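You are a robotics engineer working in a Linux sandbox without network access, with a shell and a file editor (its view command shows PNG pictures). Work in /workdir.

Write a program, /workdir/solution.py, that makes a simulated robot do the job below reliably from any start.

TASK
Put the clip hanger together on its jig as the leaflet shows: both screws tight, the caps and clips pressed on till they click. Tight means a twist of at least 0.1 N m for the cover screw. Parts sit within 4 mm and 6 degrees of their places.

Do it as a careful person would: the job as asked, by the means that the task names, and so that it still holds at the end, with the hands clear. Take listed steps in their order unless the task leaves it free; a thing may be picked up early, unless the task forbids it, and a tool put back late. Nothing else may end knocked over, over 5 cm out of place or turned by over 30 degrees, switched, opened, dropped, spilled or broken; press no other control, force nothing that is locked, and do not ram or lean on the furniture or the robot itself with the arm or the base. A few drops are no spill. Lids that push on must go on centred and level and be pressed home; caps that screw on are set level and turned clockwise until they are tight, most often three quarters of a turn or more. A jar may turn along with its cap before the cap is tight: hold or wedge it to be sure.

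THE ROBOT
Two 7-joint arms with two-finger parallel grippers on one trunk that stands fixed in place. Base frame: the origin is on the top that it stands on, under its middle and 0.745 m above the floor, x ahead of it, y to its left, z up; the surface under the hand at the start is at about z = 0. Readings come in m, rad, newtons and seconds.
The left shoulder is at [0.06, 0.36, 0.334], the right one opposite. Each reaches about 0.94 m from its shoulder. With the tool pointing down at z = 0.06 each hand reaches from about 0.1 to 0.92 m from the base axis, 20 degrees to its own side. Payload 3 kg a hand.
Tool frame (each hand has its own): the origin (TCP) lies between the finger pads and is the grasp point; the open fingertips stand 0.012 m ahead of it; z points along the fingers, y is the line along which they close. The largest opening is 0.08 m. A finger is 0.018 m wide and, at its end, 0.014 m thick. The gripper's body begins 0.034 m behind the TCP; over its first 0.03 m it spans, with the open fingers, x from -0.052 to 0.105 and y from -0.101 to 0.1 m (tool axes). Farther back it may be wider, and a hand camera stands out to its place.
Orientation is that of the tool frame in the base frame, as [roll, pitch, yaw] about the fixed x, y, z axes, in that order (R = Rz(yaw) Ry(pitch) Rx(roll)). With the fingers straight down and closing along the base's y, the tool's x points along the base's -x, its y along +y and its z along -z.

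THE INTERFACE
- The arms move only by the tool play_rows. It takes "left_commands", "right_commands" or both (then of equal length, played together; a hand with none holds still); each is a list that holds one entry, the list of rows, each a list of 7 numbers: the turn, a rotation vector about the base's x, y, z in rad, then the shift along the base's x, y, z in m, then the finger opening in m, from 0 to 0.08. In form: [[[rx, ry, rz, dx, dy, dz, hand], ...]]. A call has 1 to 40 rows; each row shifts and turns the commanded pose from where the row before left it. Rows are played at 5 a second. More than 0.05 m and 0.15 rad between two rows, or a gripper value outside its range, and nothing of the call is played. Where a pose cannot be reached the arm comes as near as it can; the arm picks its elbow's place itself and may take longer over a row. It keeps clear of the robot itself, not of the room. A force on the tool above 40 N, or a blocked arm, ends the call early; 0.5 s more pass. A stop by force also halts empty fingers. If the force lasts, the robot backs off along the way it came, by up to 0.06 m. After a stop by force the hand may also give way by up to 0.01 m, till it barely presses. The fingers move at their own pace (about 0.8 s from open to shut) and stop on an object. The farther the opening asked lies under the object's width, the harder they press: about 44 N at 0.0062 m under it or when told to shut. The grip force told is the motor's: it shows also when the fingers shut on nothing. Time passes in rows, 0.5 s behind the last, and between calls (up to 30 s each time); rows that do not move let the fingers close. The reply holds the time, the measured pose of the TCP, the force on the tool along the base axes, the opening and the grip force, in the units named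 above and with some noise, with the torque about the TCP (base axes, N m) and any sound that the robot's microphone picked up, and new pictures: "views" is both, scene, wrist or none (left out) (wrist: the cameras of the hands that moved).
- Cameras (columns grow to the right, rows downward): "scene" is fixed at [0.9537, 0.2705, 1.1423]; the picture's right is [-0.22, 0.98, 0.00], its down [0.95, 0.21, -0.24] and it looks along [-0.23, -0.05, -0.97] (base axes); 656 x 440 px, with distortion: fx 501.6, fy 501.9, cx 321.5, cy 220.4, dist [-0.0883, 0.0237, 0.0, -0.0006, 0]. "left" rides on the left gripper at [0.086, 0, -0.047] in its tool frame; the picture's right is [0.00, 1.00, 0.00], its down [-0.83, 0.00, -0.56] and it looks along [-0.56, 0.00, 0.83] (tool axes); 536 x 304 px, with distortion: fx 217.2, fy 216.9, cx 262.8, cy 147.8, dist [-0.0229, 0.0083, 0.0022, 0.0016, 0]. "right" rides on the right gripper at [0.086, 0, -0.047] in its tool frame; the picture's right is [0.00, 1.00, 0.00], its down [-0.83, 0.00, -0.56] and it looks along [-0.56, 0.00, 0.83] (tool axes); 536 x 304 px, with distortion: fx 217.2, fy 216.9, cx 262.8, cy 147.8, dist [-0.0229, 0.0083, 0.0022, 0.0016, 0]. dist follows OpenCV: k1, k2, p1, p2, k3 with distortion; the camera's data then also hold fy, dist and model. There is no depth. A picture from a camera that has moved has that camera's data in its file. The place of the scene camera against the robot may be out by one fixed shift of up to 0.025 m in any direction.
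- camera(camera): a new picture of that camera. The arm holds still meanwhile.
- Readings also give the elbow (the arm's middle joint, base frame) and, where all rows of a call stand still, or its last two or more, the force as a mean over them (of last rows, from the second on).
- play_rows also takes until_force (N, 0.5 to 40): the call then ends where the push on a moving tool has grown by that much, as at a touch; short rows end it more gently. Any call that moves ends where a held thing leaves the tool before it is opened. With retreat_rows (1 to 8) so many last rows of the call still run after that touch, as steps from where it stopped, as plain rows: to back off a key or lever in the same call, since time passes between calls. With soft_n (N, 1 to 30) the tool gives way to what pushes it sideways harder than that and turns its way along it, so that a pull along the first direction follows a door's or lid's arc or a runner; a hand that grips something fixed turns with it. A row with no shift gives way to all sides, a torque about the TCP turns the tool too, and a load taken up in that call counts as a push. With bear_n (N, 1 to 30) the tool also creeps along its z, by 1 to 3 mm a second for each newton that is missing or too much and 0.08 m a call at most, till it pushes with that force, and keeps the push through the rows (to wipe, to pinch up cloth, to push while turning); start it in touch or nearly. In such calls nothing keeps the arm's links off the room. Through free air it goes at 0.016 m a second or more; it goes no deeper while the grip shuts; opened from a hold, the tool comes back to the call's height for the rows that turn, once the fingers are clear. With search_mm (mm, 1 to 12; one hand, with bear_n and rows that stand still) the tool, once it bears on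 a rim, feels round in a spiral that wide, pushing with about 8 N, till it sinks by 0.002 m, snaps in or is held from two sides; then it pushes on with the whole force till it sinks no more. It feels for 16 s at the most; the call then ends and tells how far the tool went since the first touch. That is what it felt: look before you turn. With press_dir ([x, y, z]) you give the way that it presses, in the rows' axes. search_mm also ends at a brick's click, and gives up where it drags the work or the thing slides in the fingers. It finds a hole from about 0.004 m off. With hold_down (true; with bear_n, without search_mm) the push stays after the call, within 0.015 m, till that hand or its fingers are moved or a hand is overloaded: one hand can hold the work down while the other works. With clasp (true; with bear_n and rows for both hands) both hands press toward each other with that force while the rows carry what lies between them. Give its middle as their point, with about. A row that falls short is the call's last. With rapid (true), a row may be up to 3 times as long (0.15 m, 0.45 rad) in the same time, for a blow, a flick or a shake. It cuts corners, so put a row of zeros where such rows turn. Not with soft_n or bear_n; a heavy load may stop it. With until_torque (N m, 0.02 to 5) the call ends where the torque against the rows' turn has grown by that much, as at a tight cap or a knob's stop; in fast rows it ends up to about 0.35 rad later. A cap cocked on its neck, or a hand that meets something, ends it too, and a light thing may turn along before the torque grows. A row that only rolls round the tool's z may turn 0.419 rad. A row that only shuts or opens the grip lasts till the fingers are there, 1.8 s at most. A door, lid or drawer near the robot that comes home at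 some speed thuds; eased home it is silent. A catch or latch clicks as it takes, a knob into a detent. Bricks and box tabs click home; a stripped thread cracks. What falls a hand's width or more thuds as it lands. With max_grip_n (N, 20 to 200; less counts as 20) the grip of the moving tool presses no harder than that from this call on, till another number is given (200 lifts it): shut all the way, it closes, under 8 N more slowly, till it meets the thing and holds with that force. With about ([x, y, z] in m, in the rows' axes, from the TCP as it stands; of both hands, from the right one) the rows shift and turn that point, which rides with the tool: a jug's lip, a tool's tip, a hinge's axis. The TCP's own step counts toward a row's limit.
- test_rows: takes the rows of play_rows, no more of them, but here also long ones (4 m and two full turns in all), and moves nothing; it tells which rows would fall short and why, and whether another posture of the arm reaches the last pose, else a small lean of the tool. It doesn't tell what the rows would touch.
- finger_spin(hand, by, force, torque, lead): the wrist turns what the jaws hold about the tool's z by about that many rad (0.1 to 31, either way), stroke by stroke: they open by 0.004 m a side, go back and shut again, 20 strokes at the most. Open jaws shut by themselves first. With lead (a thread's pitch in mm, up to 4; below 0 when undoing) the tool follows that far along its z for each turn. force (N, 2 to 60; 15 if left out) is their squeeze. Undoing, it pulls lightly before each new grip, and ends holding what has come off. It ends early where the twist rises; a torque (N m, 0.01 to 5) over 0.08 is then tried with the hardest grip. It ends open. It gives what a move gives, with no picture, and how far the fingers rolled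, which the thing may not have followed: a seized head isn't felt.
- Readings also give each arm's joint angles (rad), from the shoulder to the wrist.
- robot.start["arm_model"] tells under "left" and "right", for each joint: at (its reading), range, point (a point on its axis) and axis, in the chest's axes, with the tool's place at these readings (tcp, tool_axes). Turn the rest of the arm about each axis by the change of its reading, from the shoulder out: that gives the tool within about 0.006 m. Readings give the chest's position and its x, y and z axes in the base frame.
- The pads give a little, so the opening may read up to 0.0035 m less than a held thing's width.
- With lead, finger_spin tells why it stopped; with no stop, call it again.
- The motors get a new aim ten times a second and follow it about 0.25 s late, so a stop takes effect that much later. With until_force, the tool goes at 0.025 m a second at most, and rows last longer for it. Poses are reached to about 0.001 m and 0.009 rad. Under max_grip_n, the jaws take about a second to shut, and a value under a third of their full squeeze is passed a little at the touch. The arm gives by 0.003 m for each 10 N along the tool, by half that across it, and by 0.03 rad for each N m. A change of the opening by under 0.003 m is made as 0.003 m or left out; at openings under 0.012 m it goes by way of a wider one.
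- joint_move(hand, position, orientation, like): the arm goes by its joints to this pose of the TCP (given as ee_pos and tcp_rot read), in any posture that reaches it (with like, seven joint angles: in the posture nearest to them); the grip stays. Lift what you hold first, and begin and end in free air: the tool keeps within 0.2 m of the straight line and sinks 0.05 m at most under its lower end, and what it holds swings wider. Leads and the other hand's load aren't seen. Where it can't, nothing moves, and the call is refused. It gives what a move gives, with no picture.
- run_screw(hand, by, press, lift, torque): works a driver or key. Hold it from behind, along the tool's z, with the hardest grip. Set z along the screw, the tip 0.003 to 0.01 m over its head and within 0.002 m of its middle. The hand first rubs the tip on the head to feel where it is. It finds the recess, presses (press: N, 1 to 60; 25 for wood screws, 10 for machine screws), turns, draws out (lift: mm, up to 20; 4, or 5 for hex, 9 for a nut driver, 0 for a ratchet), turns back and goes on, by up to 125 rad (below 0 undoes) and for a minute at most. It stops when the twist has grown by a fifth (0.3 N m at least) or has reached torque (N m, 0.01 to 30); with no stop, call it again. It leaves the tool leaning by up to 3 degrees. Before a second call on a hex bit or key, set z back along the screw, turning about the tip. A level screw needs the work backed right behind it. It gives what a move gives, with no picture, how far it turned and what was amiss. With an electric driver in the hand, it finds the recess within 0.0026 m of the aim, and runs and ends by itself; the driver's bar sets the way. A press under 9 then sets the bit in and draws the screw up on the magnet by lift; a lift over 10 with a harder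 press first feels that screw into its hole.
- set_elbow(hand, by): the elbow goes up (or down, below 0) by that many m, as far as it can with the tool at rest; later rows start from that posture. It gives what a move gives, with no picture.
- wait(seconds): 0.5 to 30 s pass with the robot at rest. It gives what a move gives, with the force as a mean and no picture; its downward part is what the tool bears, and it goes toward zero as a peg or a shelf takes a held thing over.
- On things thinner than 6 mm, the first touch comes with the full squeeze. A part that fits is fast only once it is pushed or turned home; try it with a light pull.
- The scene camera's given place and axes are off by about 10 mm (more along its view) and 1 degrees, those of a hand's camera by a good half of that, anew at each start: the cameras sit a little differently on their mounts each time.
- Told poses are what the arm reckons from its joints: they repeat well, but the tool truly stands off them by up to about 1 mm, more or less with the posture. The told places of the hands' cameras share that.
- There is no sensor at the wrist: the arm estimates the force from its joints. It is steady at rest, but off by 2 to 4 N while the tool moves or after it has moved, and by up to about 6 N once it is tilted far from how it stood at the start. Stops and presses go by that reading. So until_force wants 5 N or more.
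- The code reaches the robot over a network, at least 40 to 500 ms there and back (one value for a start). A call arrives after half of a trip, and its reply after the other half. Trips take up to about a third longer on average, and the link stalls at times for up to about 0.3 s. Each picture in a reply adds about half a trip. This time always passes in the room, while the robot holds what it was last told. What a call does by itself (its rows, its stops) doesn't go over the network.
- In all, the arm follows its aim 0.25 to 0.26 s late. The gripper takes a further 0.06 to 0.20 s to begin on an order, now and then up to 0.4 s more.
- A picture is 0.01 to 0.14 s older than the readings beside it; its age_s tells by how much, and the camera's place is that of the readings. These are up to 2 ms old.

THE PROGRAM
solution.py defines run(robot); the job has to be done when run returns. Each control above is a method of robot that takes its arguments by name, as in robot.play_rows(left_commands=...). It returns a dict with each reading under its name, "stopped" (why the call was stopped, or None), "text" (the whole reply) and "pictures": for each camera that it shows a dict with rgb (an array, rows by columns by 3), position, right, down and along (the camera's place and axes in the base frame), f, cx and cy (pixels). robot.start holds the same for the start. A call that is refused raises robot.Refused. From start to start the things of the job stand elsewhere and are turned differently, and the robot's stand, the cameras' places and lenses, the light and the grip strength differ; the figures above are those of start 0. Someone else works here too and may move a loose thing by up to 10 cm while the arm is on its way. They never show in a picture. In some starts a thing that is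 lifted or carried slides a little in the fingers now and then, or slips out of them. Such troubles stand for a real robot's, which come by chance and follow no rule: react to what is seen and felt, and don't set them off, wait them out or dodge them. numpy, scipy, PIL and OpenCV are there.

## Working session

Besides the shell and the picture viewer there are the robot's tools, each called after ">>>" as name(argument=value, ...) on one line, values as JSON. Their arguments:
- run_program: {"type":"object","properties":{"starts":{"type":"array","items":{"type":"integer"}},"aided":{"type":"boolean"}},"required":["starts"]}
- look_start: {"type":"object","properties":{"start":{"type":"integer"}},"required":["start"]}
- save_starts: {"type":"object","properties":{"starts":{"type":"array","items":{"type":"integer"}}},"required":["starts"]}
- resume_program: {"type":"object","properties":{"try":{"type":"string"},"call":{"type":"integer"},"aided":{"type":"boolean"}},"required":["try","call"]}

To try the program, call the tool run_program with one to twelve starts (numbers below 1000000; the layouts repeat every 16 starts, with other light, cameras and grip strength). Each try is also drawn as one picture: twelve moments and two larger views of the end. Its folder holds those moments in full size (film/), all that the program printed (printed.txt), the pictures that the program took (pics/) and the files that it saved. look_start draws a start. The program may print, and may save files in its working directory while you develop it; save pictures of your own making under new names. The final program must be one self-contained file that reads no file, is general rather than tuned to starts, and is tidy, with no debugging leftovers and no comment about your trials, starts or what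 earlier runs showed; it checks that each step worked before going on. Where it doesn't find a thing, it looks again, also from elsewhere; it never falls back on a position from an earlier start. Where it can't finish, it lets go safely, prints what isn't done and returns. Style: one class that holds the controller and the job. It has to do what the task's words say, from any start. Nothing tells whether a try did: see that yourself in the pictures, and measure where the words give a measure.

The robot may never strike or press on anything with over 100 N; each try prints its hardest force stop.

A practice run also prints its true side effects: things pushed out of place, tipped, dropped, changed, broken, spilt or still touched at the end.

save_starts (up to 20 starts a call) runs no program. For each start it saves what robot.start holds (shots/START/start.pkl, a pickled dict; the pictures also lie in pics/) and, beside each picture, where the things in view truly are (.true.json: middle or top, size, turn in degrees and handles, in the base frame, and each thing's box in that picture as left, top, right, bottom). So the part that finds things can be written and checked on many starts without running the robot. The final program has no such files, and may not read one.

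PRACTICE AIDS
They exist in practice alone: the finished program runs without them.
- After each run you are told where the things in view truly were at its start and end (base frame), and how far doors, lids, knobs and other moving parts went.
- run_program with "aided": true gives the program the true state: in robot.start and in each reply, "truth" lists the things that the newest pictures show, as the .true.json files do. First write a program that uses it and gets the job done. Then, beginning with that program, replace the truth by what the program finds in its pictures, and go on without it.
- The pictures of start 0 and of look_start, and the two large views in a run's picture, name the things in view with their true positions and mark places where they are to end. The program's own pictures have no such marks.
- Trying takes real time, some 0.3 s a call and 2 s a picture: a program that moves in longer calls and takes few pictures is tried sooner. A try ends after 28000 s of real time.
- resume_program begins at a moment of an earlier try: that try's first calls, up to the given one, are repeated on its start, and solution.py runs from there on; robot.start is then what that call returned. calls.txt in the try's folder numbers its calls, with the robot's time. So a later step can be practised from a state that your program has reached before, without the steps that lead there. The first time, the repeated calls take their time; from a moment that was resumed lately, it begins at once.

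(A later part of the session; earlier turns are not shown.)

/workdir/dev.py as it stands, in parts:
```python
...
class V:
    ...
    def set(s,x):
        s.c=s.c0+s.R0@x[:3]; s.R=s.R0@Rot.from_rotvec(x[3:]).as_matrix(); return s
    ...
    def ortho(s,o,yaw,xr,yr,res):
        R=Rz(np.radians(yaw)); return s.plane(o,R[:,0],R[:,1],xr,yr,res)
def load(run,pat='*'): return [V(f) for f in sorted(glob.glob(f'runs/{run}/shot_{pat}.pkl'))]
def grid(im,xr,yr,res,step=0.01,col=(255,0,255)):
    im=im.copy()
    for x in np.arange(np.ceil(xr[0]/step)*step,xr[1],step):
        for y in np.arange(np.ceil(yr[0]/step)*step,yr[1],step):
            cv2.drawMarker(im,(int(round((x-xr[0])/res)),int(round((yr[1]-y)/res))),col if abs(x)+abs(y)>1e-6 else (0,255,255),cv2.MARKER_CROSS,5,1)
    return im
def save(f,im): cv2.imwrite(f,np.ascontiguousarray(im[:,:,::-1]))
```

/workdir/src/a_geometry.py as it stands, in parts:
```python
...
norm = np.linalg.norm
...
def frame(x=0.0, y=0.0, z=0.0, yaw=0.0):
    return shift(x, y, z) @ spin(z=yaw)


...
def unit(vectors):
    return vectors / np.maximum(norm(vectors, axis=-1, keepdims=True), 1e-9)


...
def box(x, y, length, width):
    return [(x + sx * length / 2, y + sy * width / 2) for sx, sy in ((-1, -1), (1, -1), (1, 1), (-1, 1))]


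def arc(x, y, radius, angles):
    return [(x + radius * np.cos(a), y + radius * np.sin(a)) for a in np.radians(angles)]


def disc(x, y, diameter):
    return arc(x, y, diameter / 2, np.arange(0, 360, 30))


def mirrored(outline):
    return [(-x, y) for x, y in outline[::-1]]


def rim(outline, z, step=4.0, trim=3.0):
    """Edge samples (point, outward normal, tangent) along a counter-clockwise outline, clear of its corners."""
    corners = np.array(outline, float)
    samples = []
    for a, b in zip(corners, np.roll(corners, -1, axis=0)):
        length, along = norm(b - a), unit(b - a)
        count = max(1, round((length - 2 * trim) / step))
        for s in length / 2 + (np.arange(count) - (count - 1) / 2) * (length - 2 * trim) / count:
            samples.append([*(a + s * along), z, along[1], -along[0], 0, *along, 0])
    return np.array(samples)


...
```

View /workdir/v/b.png

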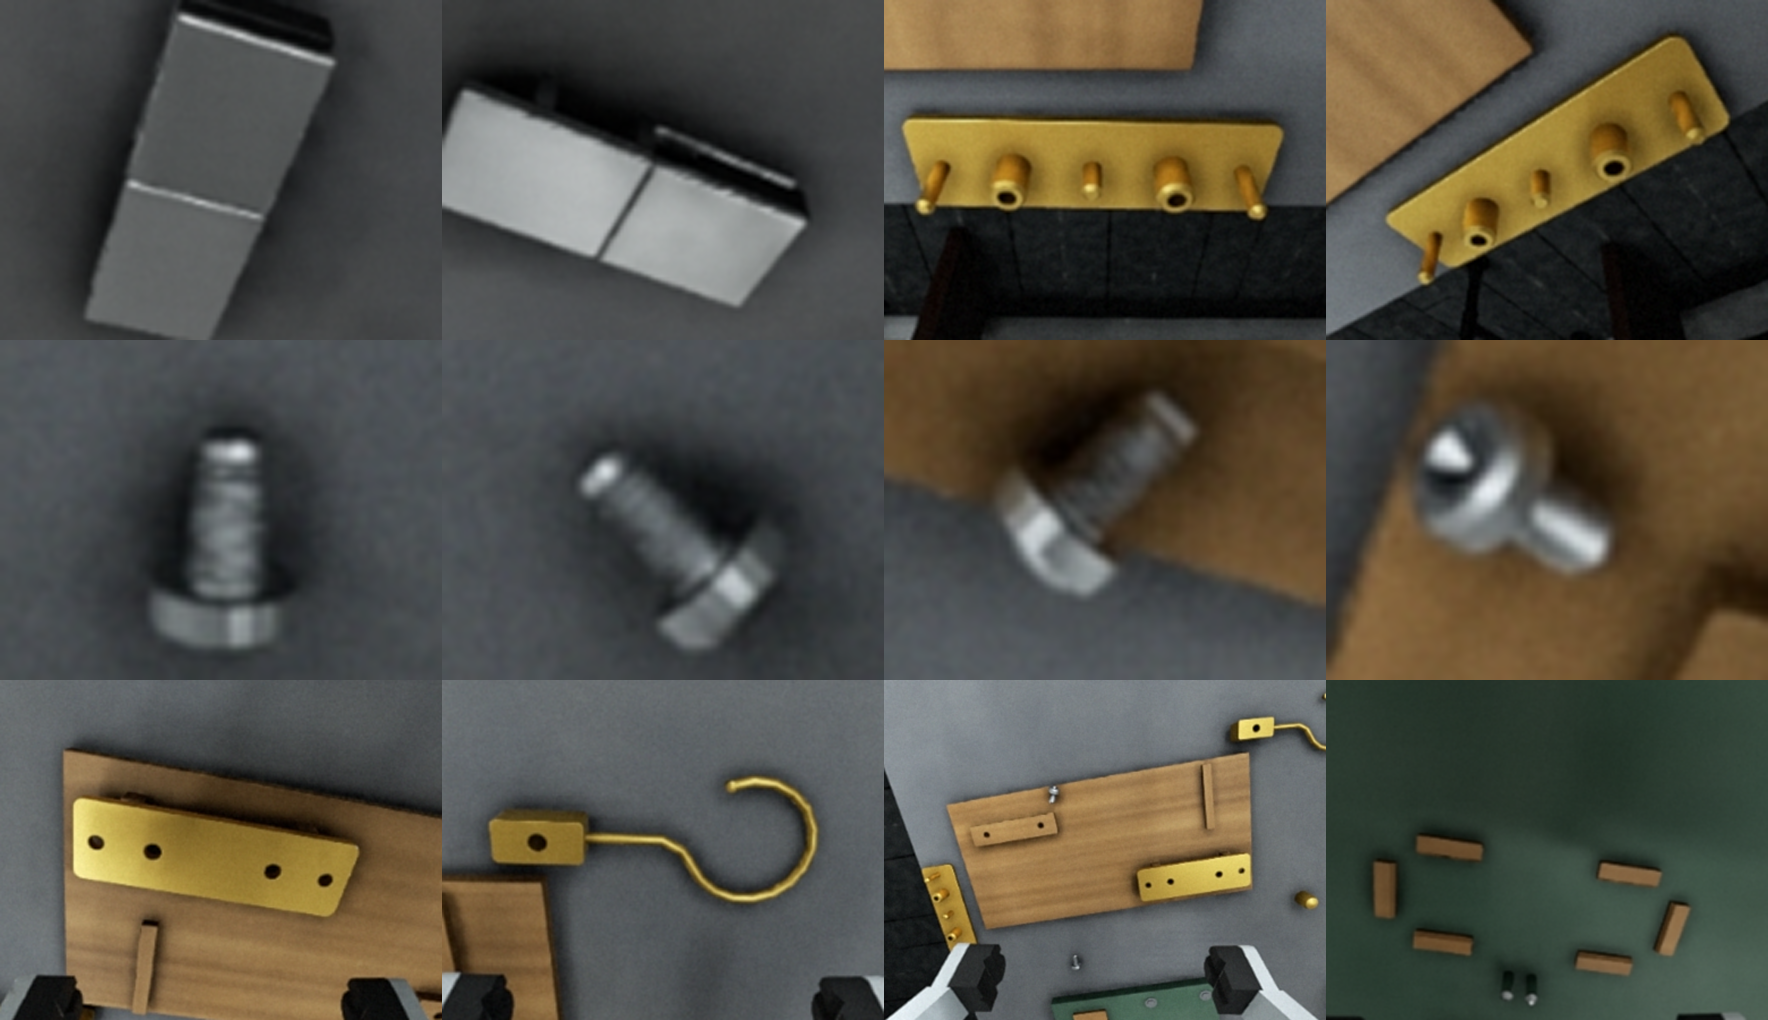

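```bash
cd /workdir && python3 - <<'E'
import json
for n in (0,):
    for t in json.load(open(f'shots/{n}/pics/000_scene.true.json'))['things']: print({k:v for k,v in t.items() if k!='box'})
E
sed -n 1,60p dev.py; cat meas.py | head -40
```

```text
{'name': 'pinned yoke', 'centre': [0.85, -0.16, 0.012], 'size': [0.11, 0.034, 0.023], 'yaw': 89.0, 'tilt': 0, 'foot_top_z': [0.0, 0.023]}
{'name': 'brass hook', 'centre': [0.473, -0.292, 0.005], 'size': [0.054, 0.121, 0.014], 'yaw': 87.0, 'tilt': 3, 'foot_top_z': [-0.005, 0.016]}
{'name': 'left hanger arm', 'centre': [0.822, 0.209, 0.017], 'size': [0.175, 0.093, 0.033], 'yaw': 59.0, 'tilt': 0, 'foot_top_z': [0.0, 0.033]}
{'name': 'right hanger arm', 'centre': [0.734, 0.422, 0.017], 'size': [0.175, 0.093, 0.033], 'yaw': 21.0, 'tilt': 0, 'foot_top_z': [0.0, 0.033]}
{'name': 'yoke cover', 'centre': [0.585, -0.165, 0.021], 'size': [0.11, 0.034, 0.005], 'yaw': 180.0, 'tilt': 0, 'foot_top_z': [0.018, 0.023]}
{'name': 'cranked trouser bar', 'centre': [0.671, 0.536, 0.008], 'size': [0.354, 0.045, 0.015], 'yaw': 180.0, 'tilt': 0, 'foot_top_z': [0.0, 0.015]}
{'name': 'cover screw', 'centre': [0.725, -0.075, 0.004], 'size': [0.011, 0.011, 0.015], 'yaw': -48.0, 'tilt': 74, 'foot_top_z': [-0.004, 0.013]}
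{'name': 'cover screw', 'centre': [0.707, -0.266, 0.012], 'size': [0.011, 0.011, 0.015], 'yaw': 18.0, 'tilt': 74, 'foot_top_z': [0.004, 0.021]}
{'name': 'domed cap', 'centre': [0.462, -0.112, 0.008], 'size': [0.016, 0.016, 0.016], 'yaw': -164.0, 'tilt': 0, 'foot_top_z': [0.0, 0.016]}
{'name': 'trouser clip', 'centre': [0.632, 0.637, 0.007], 'size': [0.024, 0.064, 0.014], 'yaw': 163.0, 'tilt': 0, 'foot_top_z': [0.0, 0.014]}
{'name': 'domed cap', 'centre': [0.505, 0.186, 0.008], 'size': [0.016, 0.016, 0.016], 'yaw': -133.0, 'tilt': 0, 'foot_top_z': [0.0, 0.016]}
{'name': 'trouser clip', 'centre': [0.475, 0.336, 0.007], 'size': [0.024, 0.064, 0.014], 'yaw': -39.0, 'tilt': 0, 'foot_top_z': [0.0, 0.014]}
{'name': 'fittings board', 'centre': [0.667, -0.205, 0.009], 'size': [0.14, 0.295, 0.018], 'yaw': 90.0, 'tilt': 0, 'foot_top_z': [0.0, 0.018]}
{'name': 'stubby screwdriver', 'centre': [0.501, 0.636, 0.052], 'size': [0.095, 0.036, 0.033], 'yaw': -77.0, 'tilt': 82, 'foot_top_z': [0.003, 0.102], 'handles': [[0.5, 0.64, 0.078]]}
{'name': 'leaflet', 'centre': [0.307, 0.21, 0.133], 'size': [0.42, 0.193, 0.265], 'yaw': 95.0, 'tilt': 0, 'foot_top_z': [0.0, 0.265]}
{'name': 'screwdriver stand', 'centre': [0.5, 0.638, 0.019], 'size': [0.06, 0.06, 0.038], 'yaw': 106.0, 'tilt': 0, 'foot_top_z': [0.0, 0.038]}
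import numpy as np, pickle, cv2, glob
from scipy.spatial.transform import Rotation as Rot
from scipy.optimize import least_squares
def Rz(a): return Rot.from_euler('z',a).as_matrix()
class V:
    def __init__(s,f):
        d=pickle.load(open(f,'rb')); p=d['pic']; s.name=f.split('shot_')[-1][:-4]; s.rgb=p['rgb']; s.p=p; s.read=d['last']
        s.c0=np.array(p['position']); R=np.array([p['right'],p['down'],p['along']]).T
        s.R0=Rot.from_matrix(R).as_matrix()
        s.hand=min(('left','right'),key=lambda h:np.linalg.norm(np.array(s.read[h+'_ee_pos'])-s.c0))
        s.K=np.array([[p['f'],0,p['cx']],[0,p['fy'],p['cy']],[0,0,1]]); s.dist=np.array(p['dist'],float); s.set(np.zeros(6))
    def set(s,x):
        s.c=s.c0+s.R0@x[:3]; s.R=s.R0@Rot.from_rotvec(x[3:]).as_matrix(); return s
    def proj(s,P):
        q=(np.asarray(P)-s.c)@s.R; z=np.maximum(q[...,2],1e-3); x=q[...,0]/z;y=q[...,1]/z; r=x*x+y*y; k=s.dist
        g=1+k[0]*r+k[1]*r*r
        return np.stack([s.K[0,0]*(x*g+2*k[2]*x*y+k[3]*(r+2*x*x))+s.K[0,2],s.K[1,1]*(y*g+k[2]*(r+2*y*y)+2*k[3]*x*y)+s.K[1,2]],-1)
    def ray(s,uv):
        n=cv2.undistortPoints(np.asarray(uv,float).reshape(-1,1,2),s.K,s.dist).reshape(-1,2)
        d=np.c_[n,np.ones(len(n))]@s.R.T; return d/np.linalg.norm(d,axis=1)[:,None]
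    def hit(s,uv,z):
        d=s.ray(uv); return s.c+d*((z-s.c[2])/d[:,2])[:,None]
    def plane(s,o,ex,ey,xr,yr,res):
        xs=np.arange(xr[0],xr[1],res); ys=np.arange(yr[1],yr[0],-res)
        P=np.array(o)+xs[None,:,None]*np.array(ex)+ys[:,None,None]*np.array(ey)
        uv=s.proj(P).astype(np.float32)
        return cv2.remap(s.rgb,uv[...,0],uv[...,1],cv2.INTER_CUBIC)
    def ortho(s,o,yaw,xr,yr,res):
        R=Rz(np.radians(yaw)); return s.plane(o,R[:,0],R[:,1],xr,yr,res)
def load(run,pat='*'): return [V(f) for f in sorted(glob.glob(f'runs/{run}/shot_{pat}.pkl'))]
def grid(im,xr,yr,res,step=0.01,col=(255,0,255)):
    im=im.copy()
    for x in np.arange(np.ceil(xr[0]/step)*step,xr[1],step):
        for y in np.arange(np.ceil(yr[0]/step)*step,yr[1],step):
            cv2.drawMarker(im,(int(round((x-xr[0])/res)),int(round((yr[1]-y)/res))),col if abs(x)+abs(y)>1e-6 else (0,255,255),cv2.MARKER_CROSS,5,1)
    return im
def save(f,im): cv2.imwrite(f,np.ascontiguousarray(im[:,:,::-1]))
from dev import *
from scipy.ndimage import map_coordinates, gaussian_filter
def seg(a,b,z,n,trim=0.12):
    a=np.array(a,float);b=np.array(b,float);t=np.linspace(trim,1-trim,n)[:,None];d=(b-a)/np.linalg.norm(b-a)
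    return np.c_[a+t*(b-a),np.full(n,z),np.tile([d[1],-d[0],0],(n,1))]
def poly(pts,z,n,trim=0.15): return np.vstack([seg(pts[i],pts[(i+1)%len(pts)],z,n if np.isscalar(n) else n[i],trim) for i in range(len(pts))])
def rect(cx,cy,w,h,z,n=5,trim=.2): return poly([(cx-w/2,cy-h/2),(cx+w/2,cy-h/2),(cx+w/2,cy+h/2),(cx-w/2,cy+h/2)],z,n,trim)
def hole(cx,cy,d,z,n=12):
    a=np.arange(n)*2*np.pi/n; return np.c_[cx+d/2*np.cos(a),cy+d/2*np.sin(a),np.full(n,z),-np.cos(a),-np.sin(a),0*a]
def chan(v,w,gamma=1.0):
    return ((v.rgb/255.)**gamma)@np.array(w)
def world(S,pose,tilt=None):
    R=Rz(np.radians(pose[2]))
    if tilt is not None: R=R@tilt
    return (S[:,:3]@R.T+[pose[0],pose[1],0])*1e-3,S[:,3:6]@R.T
def find(v,img,P,N,half):
    uv=v.proj(P); T=np.cross(N,[0,0,1]); t=v.proj(P+T*2e-4)-uv; t/=np.linalg.norm(t,axis=1)[:,None]
    n=np.c_[t[:,1],-t[:,0]]; n*=np.sign(((v.proj(P+N*2e-4)-uv)*n).sum(1))[:,None]
    s=np.arange(-half-1,half+1.01,0.25)
    prof=0
    for k in(-0.7,0,0.7):
        q=uv[:,None]+s[None,:,None]*n[:,None]+k*t[:,None]
        prof=prof+map_coordinates(img,[q[...,1],q[...,0]],order=3,mode='nearest')/3
    g=prof[:,:-4]-prof[:,4:]; sg=s[2:-2]
    i=np.clip(g.argmax(1),1,g.shape[1]-2); r=np.arange(len(P)); a,b,c=g[r,i-1],g[r,i],g[r,i+1]
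    off=sg[i]+0.25*np.clip(0.5*(a-c)/np.minimum(a-2*b+c,-1e-9),-1,1)
    ok=(b>=a)&(b>=c)&(uv[:,0]>5)&(uv[:,0]<530)&(uv[:,1]>4)&(uv[:,1]<222)&((P-v.c)@v.R[:,2]>0.03)
    return uv+off[:,None]*n,n,ok*b
def fit(model,par,free,views,cal,w=(1,0,0),gamma=1.0,halves=(6,4,2.5,1.5,1.5),freecal=False,sv=0.4,thr=0.02,draw=None):
    imgs=[chan(v,w,gamma) for v in views]
    x=np.r_[[par[k] for k in free],np.zeros(6),np.zeros(3*len(views))]; nf=len(free)
    def setup(x):
        p=dict(par);p.update(zip(free,x[:nf]))
        for i,v in enumerate(views):
            v.set(cal+np.r_[x[nf:nf+3]*1e-3,np.radians(x[nf+3:nf+6])]); v.c=v.c+x[nf+6+3*i:nf+9+3*i]*1e-3
        return p,world(model(p),(p['x'],p['y'],p['a']))
    for h in halves:
        p,(P,N)=setup(x); obs=[find(v,im,P,N,h) for v,im in zip(views,imgs)]
        def f(x):
            p,(P,N)=setup(x)
```

```bash
cd /workdir && python3 - <<'E'
from dev import *
cal=pickle.load(open('runs/004_start0/cal.pkl','rb')); print(cal)
E
```

```text
{'left': array([ 0.00468157, -0.00088072,  0.00038367, -0.00334543,  0.00593789,
        0.0089967 ]), 'right': array([ 0.00027084, -0.00381565,  0.0017707 , -0.00429922,  0.00035299,
       -0.00524339])}
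```

```bash
cd /workdir && python3 - <<'E'
from dev import *
cal=pickle.load(open('runs/004_start0/cal.pkl','rb'))
ims=[]
for n in ('052','053'):
    v=load('004_start0',n+'*')[0]; v.set(cal[v.hand])
    xr=(-.08,.08);yr=(-.16,.16)
    ims.append(grid(v.ortho((.667,-.205,.018),90,xr,yr,.0004),xr,yr,.0004))
v=load('004_start0','040*')[0]; v.set(cal[v.hand]); ims.append(grid(v.ortho((.667,-.205,.018),90,xr,yr,.0004),xr,yr,.0004))
save('v/b.png',np.hstack(ims))
E
```

```text
(no output)
```

View /workdir/v/b.png

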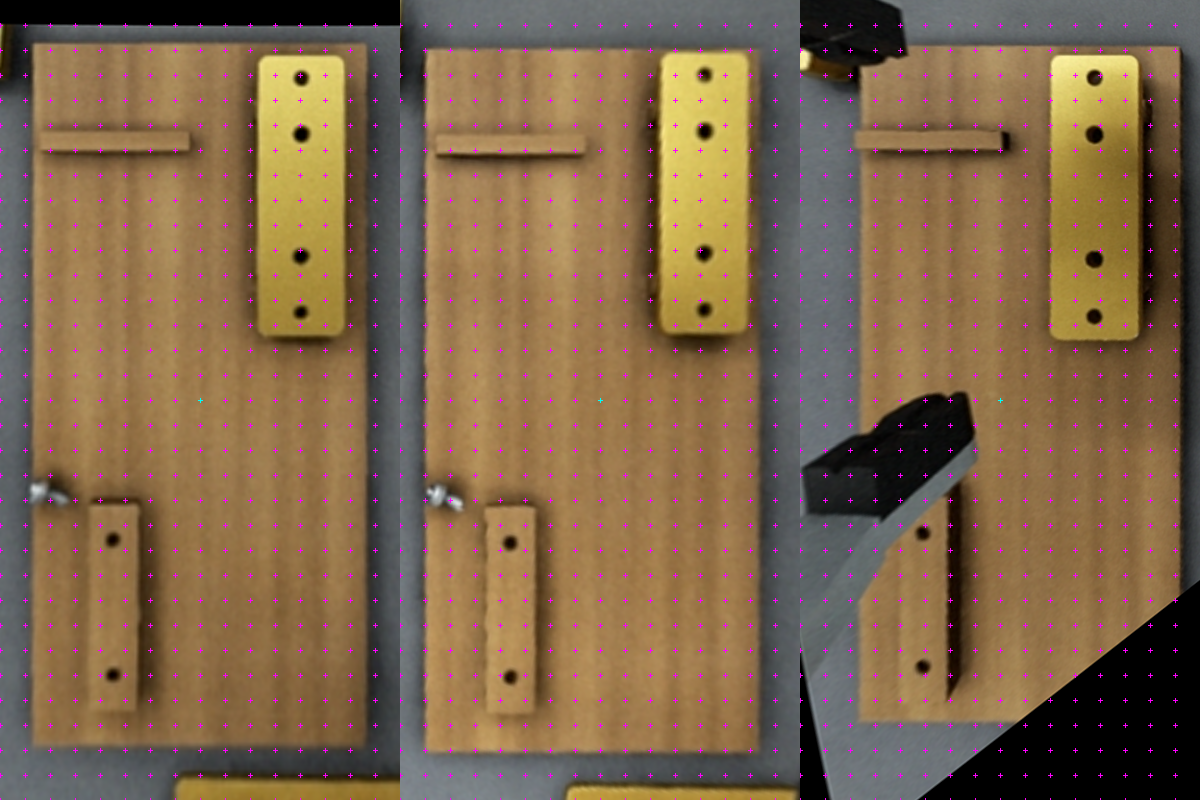

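```bash
cd /workdir
python3 - <<'E'
import re
s=open('/workdir/src/a_geometry.py').read()
i=s.index('def rim(')
s=s[:i]+'''def strip(a, b, width):
    """The outline of a straight piece from a to b."""
    a, b = np.array(a, float), np.array(b, float)
    side = unit(b - a)[::-1] * [width / 2, -width / 2]
    return [a + side, b + side, b - side, a - side]


def rim(outline, z, step=4.0, trim=3.0):
    """Edge samples along a counter-clockwise outline, clear of its corners.

    A sample holds a point, the outward normal, the tangent and a radius, which is zero for a sharp edge.
    """
    corners = np.array(outline, float)
    samples = []
    for a, b in zip(corners, np.roll(corners, -1, axis=0)):
        length, along = norm(b - a), unit(b - a)
        count = max(1, round((length - 2 * trim) / step))
        for s in length / 2 + (np.arange(count) - (count - 1) / 2) * (length - 2 * trim) / count:
            samples.append([*(a + s * along), z, along[1], -along[0], 0, *along, 0, 0])
    return np.array(samples)


def bore(x, y, diameter, z, count=14):
    """Edge samples round a hole; their normals point into it."""
    return np.array([[x + c * diameter / 2, y + s * diameter / 2, z, -c, -s, 0, -s, c, 0, 0]
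                     for c, s in arc(0, 0, 1, np.arange(count) * 360 / count)])


def rod(a, b, diameter, count):
    """Edge samples on both flanks of a round rod from a to b."""
    a, b = np.array(a, float), np.array(b, float)
    return np.array([[*(a + (k + 0.5) / count * (b - a)), 0, 0, 0, *unit(side * (b - a)), diameter / 2]
                     for k in range(count) for side in (-1, 1)])
'''
open('/workdir/src/a_geometry.py','w').write(s)
E
cat > src/b_models.py <<'E'


# ---------------------------------------------------------------- the robot and the work

HANDS = ("left", "right")
DOWN = np.diag([-1.0, 1.0, -1.0, 1.0])
LENS = np.array([-86.0, 0.0, 47.0])
SIGHT = np.array([0.5624, 0.0, -0.8269])
TIP = 12.0
WIDE = 80.0
HIGH = 310.0
BODY = np.array([(x, y, z) for x in (-30, -10, 10, 30) for y in range(-102, 103, 12) for z in (34, 95)]
                + [(x, y, z) for x in (43, 55) for y in (-15, 0, 15) for z in (43, 83)]
                + [(x, y, z) for x in (-112, -101, -90, -78) for y in (-17, -6, 6, 17) for z in (50, 85)]
                + [(x, 0, 70) for x in (-66, -54, -42)]
                + [(x, y, z) for x, y in disc(0, 0, 110) for z in (100, 160)], float)
BALL = np.array([(0, 0, -1)] + [(x, y, z) for radius, z in ((1.41, -0.71), (2, 0)) for x, y in disc(0, 0, radius)])


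def model(solids, edges=None, grips=(), face=(), top=0.0):
    """A thing's shape in its own frame.

    solids: convex prisms (outline, bottom, top); edges: what the cameras measure; grips: how it can be held;
    face: the outlines seen from above, at the height top.
    """
    return SimpleNamespace(solids=solids, edges=edges, grips=grips, face=face, top=top,
                           middle=np.r_[np.vstack(face or [solids[0][0]]).mean(0), top],
                           corners=np.array([(x, y, z) for outline, low, high in solids
                                             for x, y in outline for z in (low, high)]))


def grip(x, y, z, yaws, width, slack, cost=0.0):
    """Grips at one place, with the fingertips down at z or up to slack higher; those at no cost suit assembly."""
    return [SimpleNamespace(pose=frame(x, y, z, yaw), width=width, slack=slack, cost=cost) for yaw in yaws]


def arm_model(side):
    def sided(outline):
        return outline if side > 0 else mirrored(outline)

    root = sided([(9, -18), (55, -20), (60, 16), (9, 18)])
    limb = sided([(55, -20), (165, -75), (182, -72), (184, -54), (60, 16)])
    outline = sided([(9, -18), (55, -20), (165, -75), (182, -72), (184, -54), (60, 16), (9, 18)])
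    outward = 90 + 90 * side
    return model([(root, 0, 14), (limb, 0, 14), (disc(side * STUD[0], STUD[1], 6), 14, 33)],
                 np.vstack([rim(outline, 14, trim=5), bore(side * 24, 0, 11.5, 14, 20), bore(side * 46, 0, 5.7, 14)]),
                 grip(side * 35, -1, 4, [outward], 36, 3) + grip(side * 35, -1, 4, [outward + 180], 36, 3, 2)
                 + [each for x, y, width, cost in ((85, -17, 33, 1), (115, -32, 31, 1), (150, -51, 29, 2))
                    for each in grip(side * x, y, 3, [-side * 28, 180 - side * 28], width, 5, cost)]
                 + grip(side * STUD[0], STUD[1], 16, ROUND, 6, 2, 5), [root, limb], 14)


def hook_model():
    path = [(0, 16.5), (0, 44), (4.5, 52.5)] + arc(0, 77, 24, np.linspace(-47, 205, 12))
    wire = [strip(a, b, 3.5) for a, b in zip(path, path[1:])]
    return model([(box(0, 0, 16, 33), 0, 14)] + [(piece, 5.2, 8.8) for piece in wire],
                 np.vstack([rim(box(0, 0, 16, 33), 14, 2.5, 2.5), bore(0, 0, 6.5, 14)]
                           + [rod((*a, 7), (*b, 7), 3.5, int(norm(np.subtract(a, b)) / 5) + 1)
                              for a, b in zip(path, path[1:])]),
                 grip(0, 16, 3, [-90], 16, 4) + grip(0, 5, 3, [-90, 90], 16, 7, 1),
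                 [box(0, 0, 16, 33)] + wire, 9)


def bar_model():
    half = [(137, -35), (177, -7), (177, 10), (160, 10), (130, -21)]
    pieces = [box(0, -28, 270, 14), half, mirrored(half)]
    return model([(piece, 0, 12) for piece in pieces] + [(box(x, -28, 4, 13), 12, 15) for x in RIDGES],
                 np.vstack([rim(half + mirrored(half), 12, 6, 5)]),
                 grip(0, -28, 2, [0, 180], 14, 3) + grip(45, -28, 2, [0, 180], 14, 3, 2)
                 + grip(-45, -28, 2, [0, 180], 14, 3, 2), pieces, 12)


ROUND = range(0, 360, 30)
STUD = 166.0, -59.0
RIDGES = -100, -70, 70, 100
PLATE_TOP = 12.0
PLATE = box(0, -11, 390, 200)
BLOCKS = ([(box(x, y, 24, 6), PLATE_TOP, 16.4) for x in (-35, 35) for y in (-22, 22)]
          + [(box(x, 0, 6, 24), PLATE_TOP, 16.4) for x in (-60, 60)]
          + [(box(x, -55, 40, 40), PLATE_TOP, 16.2) for x in (-160, 160)] + [(box(0, 78, 64, 8), PLATE_TOP, 21.8)])
GUIDES = [(side * x, y) for side in (-1, 1) for x, y in ((5.5, 38), (131, -21), (115, -57))]
BOLTS = [(side * 183, y) for side in (-1, 1) for y in (77, 30)]
BOARD_BLOCKS = [(box(-35, 103.5, 60, 8), 8, 18), (box(-35, -83, 20, 84), 8, 17),
                (box(40, 47, 38, 10), 8, 18), (box(40, 117, 38, 10), 8, 18)]
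FLAT = box(0, 0, 110, 34)
MODELS = {
    "jig": model([(PLATE, 0, PLATE_TOP)] + BLOCKS + [(disc(x, y, 7), PLATE_TOP, 31) for x, y in GUIDES]
                 + [(disc(x, y, 14), PLATE_TOP, 14) for x, y in BOLTS],
                 np.vstack([rim(outline, z, trim=2.0) for outline, _, z in BLOCKS]), face=[PLATE], top=PLATE_TOP),
    "board": model([(box(0, 0, 140, 295), 0, 8)] + BOARD_BLOCKS, rim(box(0, 0, 140, 295), 8, 8, 5),
                   face=[box(0, 0, 140, 295)], top=8),
    "leaflet": model([(box(0, y, 430, 9), 0, min(272, 20 + 1.73 * y)) for y in range(-4, 165, 8)]
                     + [(box(0, 180, 430, 40), 0, 10)]),
    "screwdriver": model([(disc(0, 0, 95), 0, 40), (disc(0, 0, 60), 0, 108)], face=[disc(0, 0, 34)], top=85),
    "base": model([(disc(0, 0, 190), 0, 700)]),
    "yoke": model([(FLAT, 0, 4), (disc(0, 0, 5.5), 4, 15.5)] + [(disc(x, 0, 10), 4, 18) for x in (-24, 24)]
                  + [(disc(x, 0, 4.5), 4, 23) for x in (-46, 46)],
                  np.vstack([rim(FLAT, 4, trim=4)] + [bore(x, 0, 5.1, 18) for x in (-24, 24)]),
                  grip(0, 0, 0.5, [0, 180], 34, 1.2)
                  + [each for x in (-24, 24) for each in grip(x, 0, 6, [-30, 0, 30, 150, 180, 210], 10, 4, 1)],
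                  [FLAT], 4),
    "hook": hook_model(),
    "right arm": arm_model(1),
    "left arm": arm_model(-1),
    "cover": model([(FLAT, 0, 5)],
                   np.vstack([rim(FLAT, 5, trim=4)] + [bore(side * x, 0, diameter, 5) for side in (-1, 1)
                                                       for x, diameter in ((24, 6.6), (46, 5.8))]),
                   grip(0, 0, 0.5, [0, 180], 34, 1.5), [FLAT], 5),
    "screw": model([(disc(0, 0, 6), 0, 11), (disc(0, 0, 11), 11, 15)],
                   np.vstack([rod((0, 0, 3), (0, 0, 10), 5.8, 5), rod((0, 0, 11.6), (0, 0, 14.4), 11, 3)])),
    "bar": bar_model(),
    "cap": model([(disc(0, 0, 16), 0, 16)], rod((0, 0, 2), (0, 0, 12), 16, 5), grip(0, 0, 3, ROUND, 16, 5),
                 [disc(0, 0, 16)], 10),
    "clip": model([(box(0, -10, 24, 62), 0, 14)], rim(box(0, -10, 24, 62), 14, 3, 2.5),
                  grip(0, -19, 4, [90, -90], 24, 4) + grip(0, -10, 4, [0, 180], 62, 4, 2), [box(0, -10, 24, 62)], 14)}

PANELS = ([(-94, 35), (30, 15), (44, 64), (-80, 84)], box(126.5, 49, 115, 58),
          [(-197, 216), (-114, 202), (-105, 235), (-187, 248)], [(-196, 32), (-115, 18), (-106, 49), (-188, 64)],
          box(-100, 120, 200, 46), [(5, 120), (87, 106), (96, 139), (14, 152)], box(0, 204, 200, 41),
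          [(106, 120), (187, 106), (197, 139), (115, 152)], [(106, 207), (188, 193), (197, 226), (115, 239)])
E
cat > src/c_camera.py.new <<'E'
E
rm src/c_camera.py.new; python3 - <<'E'
import json
for n in (0,3):
    for t in json.load(open(f'/workdir/shots/{n}/pics/000_scene.true.json'))['things']:
        if t['name']=='leaflet': print(t)
E
```

```text
{'name': 'leaflet', 'centre': [0.307, 0.21, 0.133], 'size': [0.42, 0.193, 0.265], 'yaw': 95.0, 'tilt': 0, 'foot_top_z': [0.0, 0.265], 'box': [269, -16, 449, 110]}
{'name': 'leaflet', 'centre': [0.368, 0.149, 0.133], 'size': [0.42, 0.193, 0.265], 'yaw': 106.0, 'tilt': 0, 'foot_top_z': [0.0, 0.265], 'box': [291, 1, 497, 161]}
```

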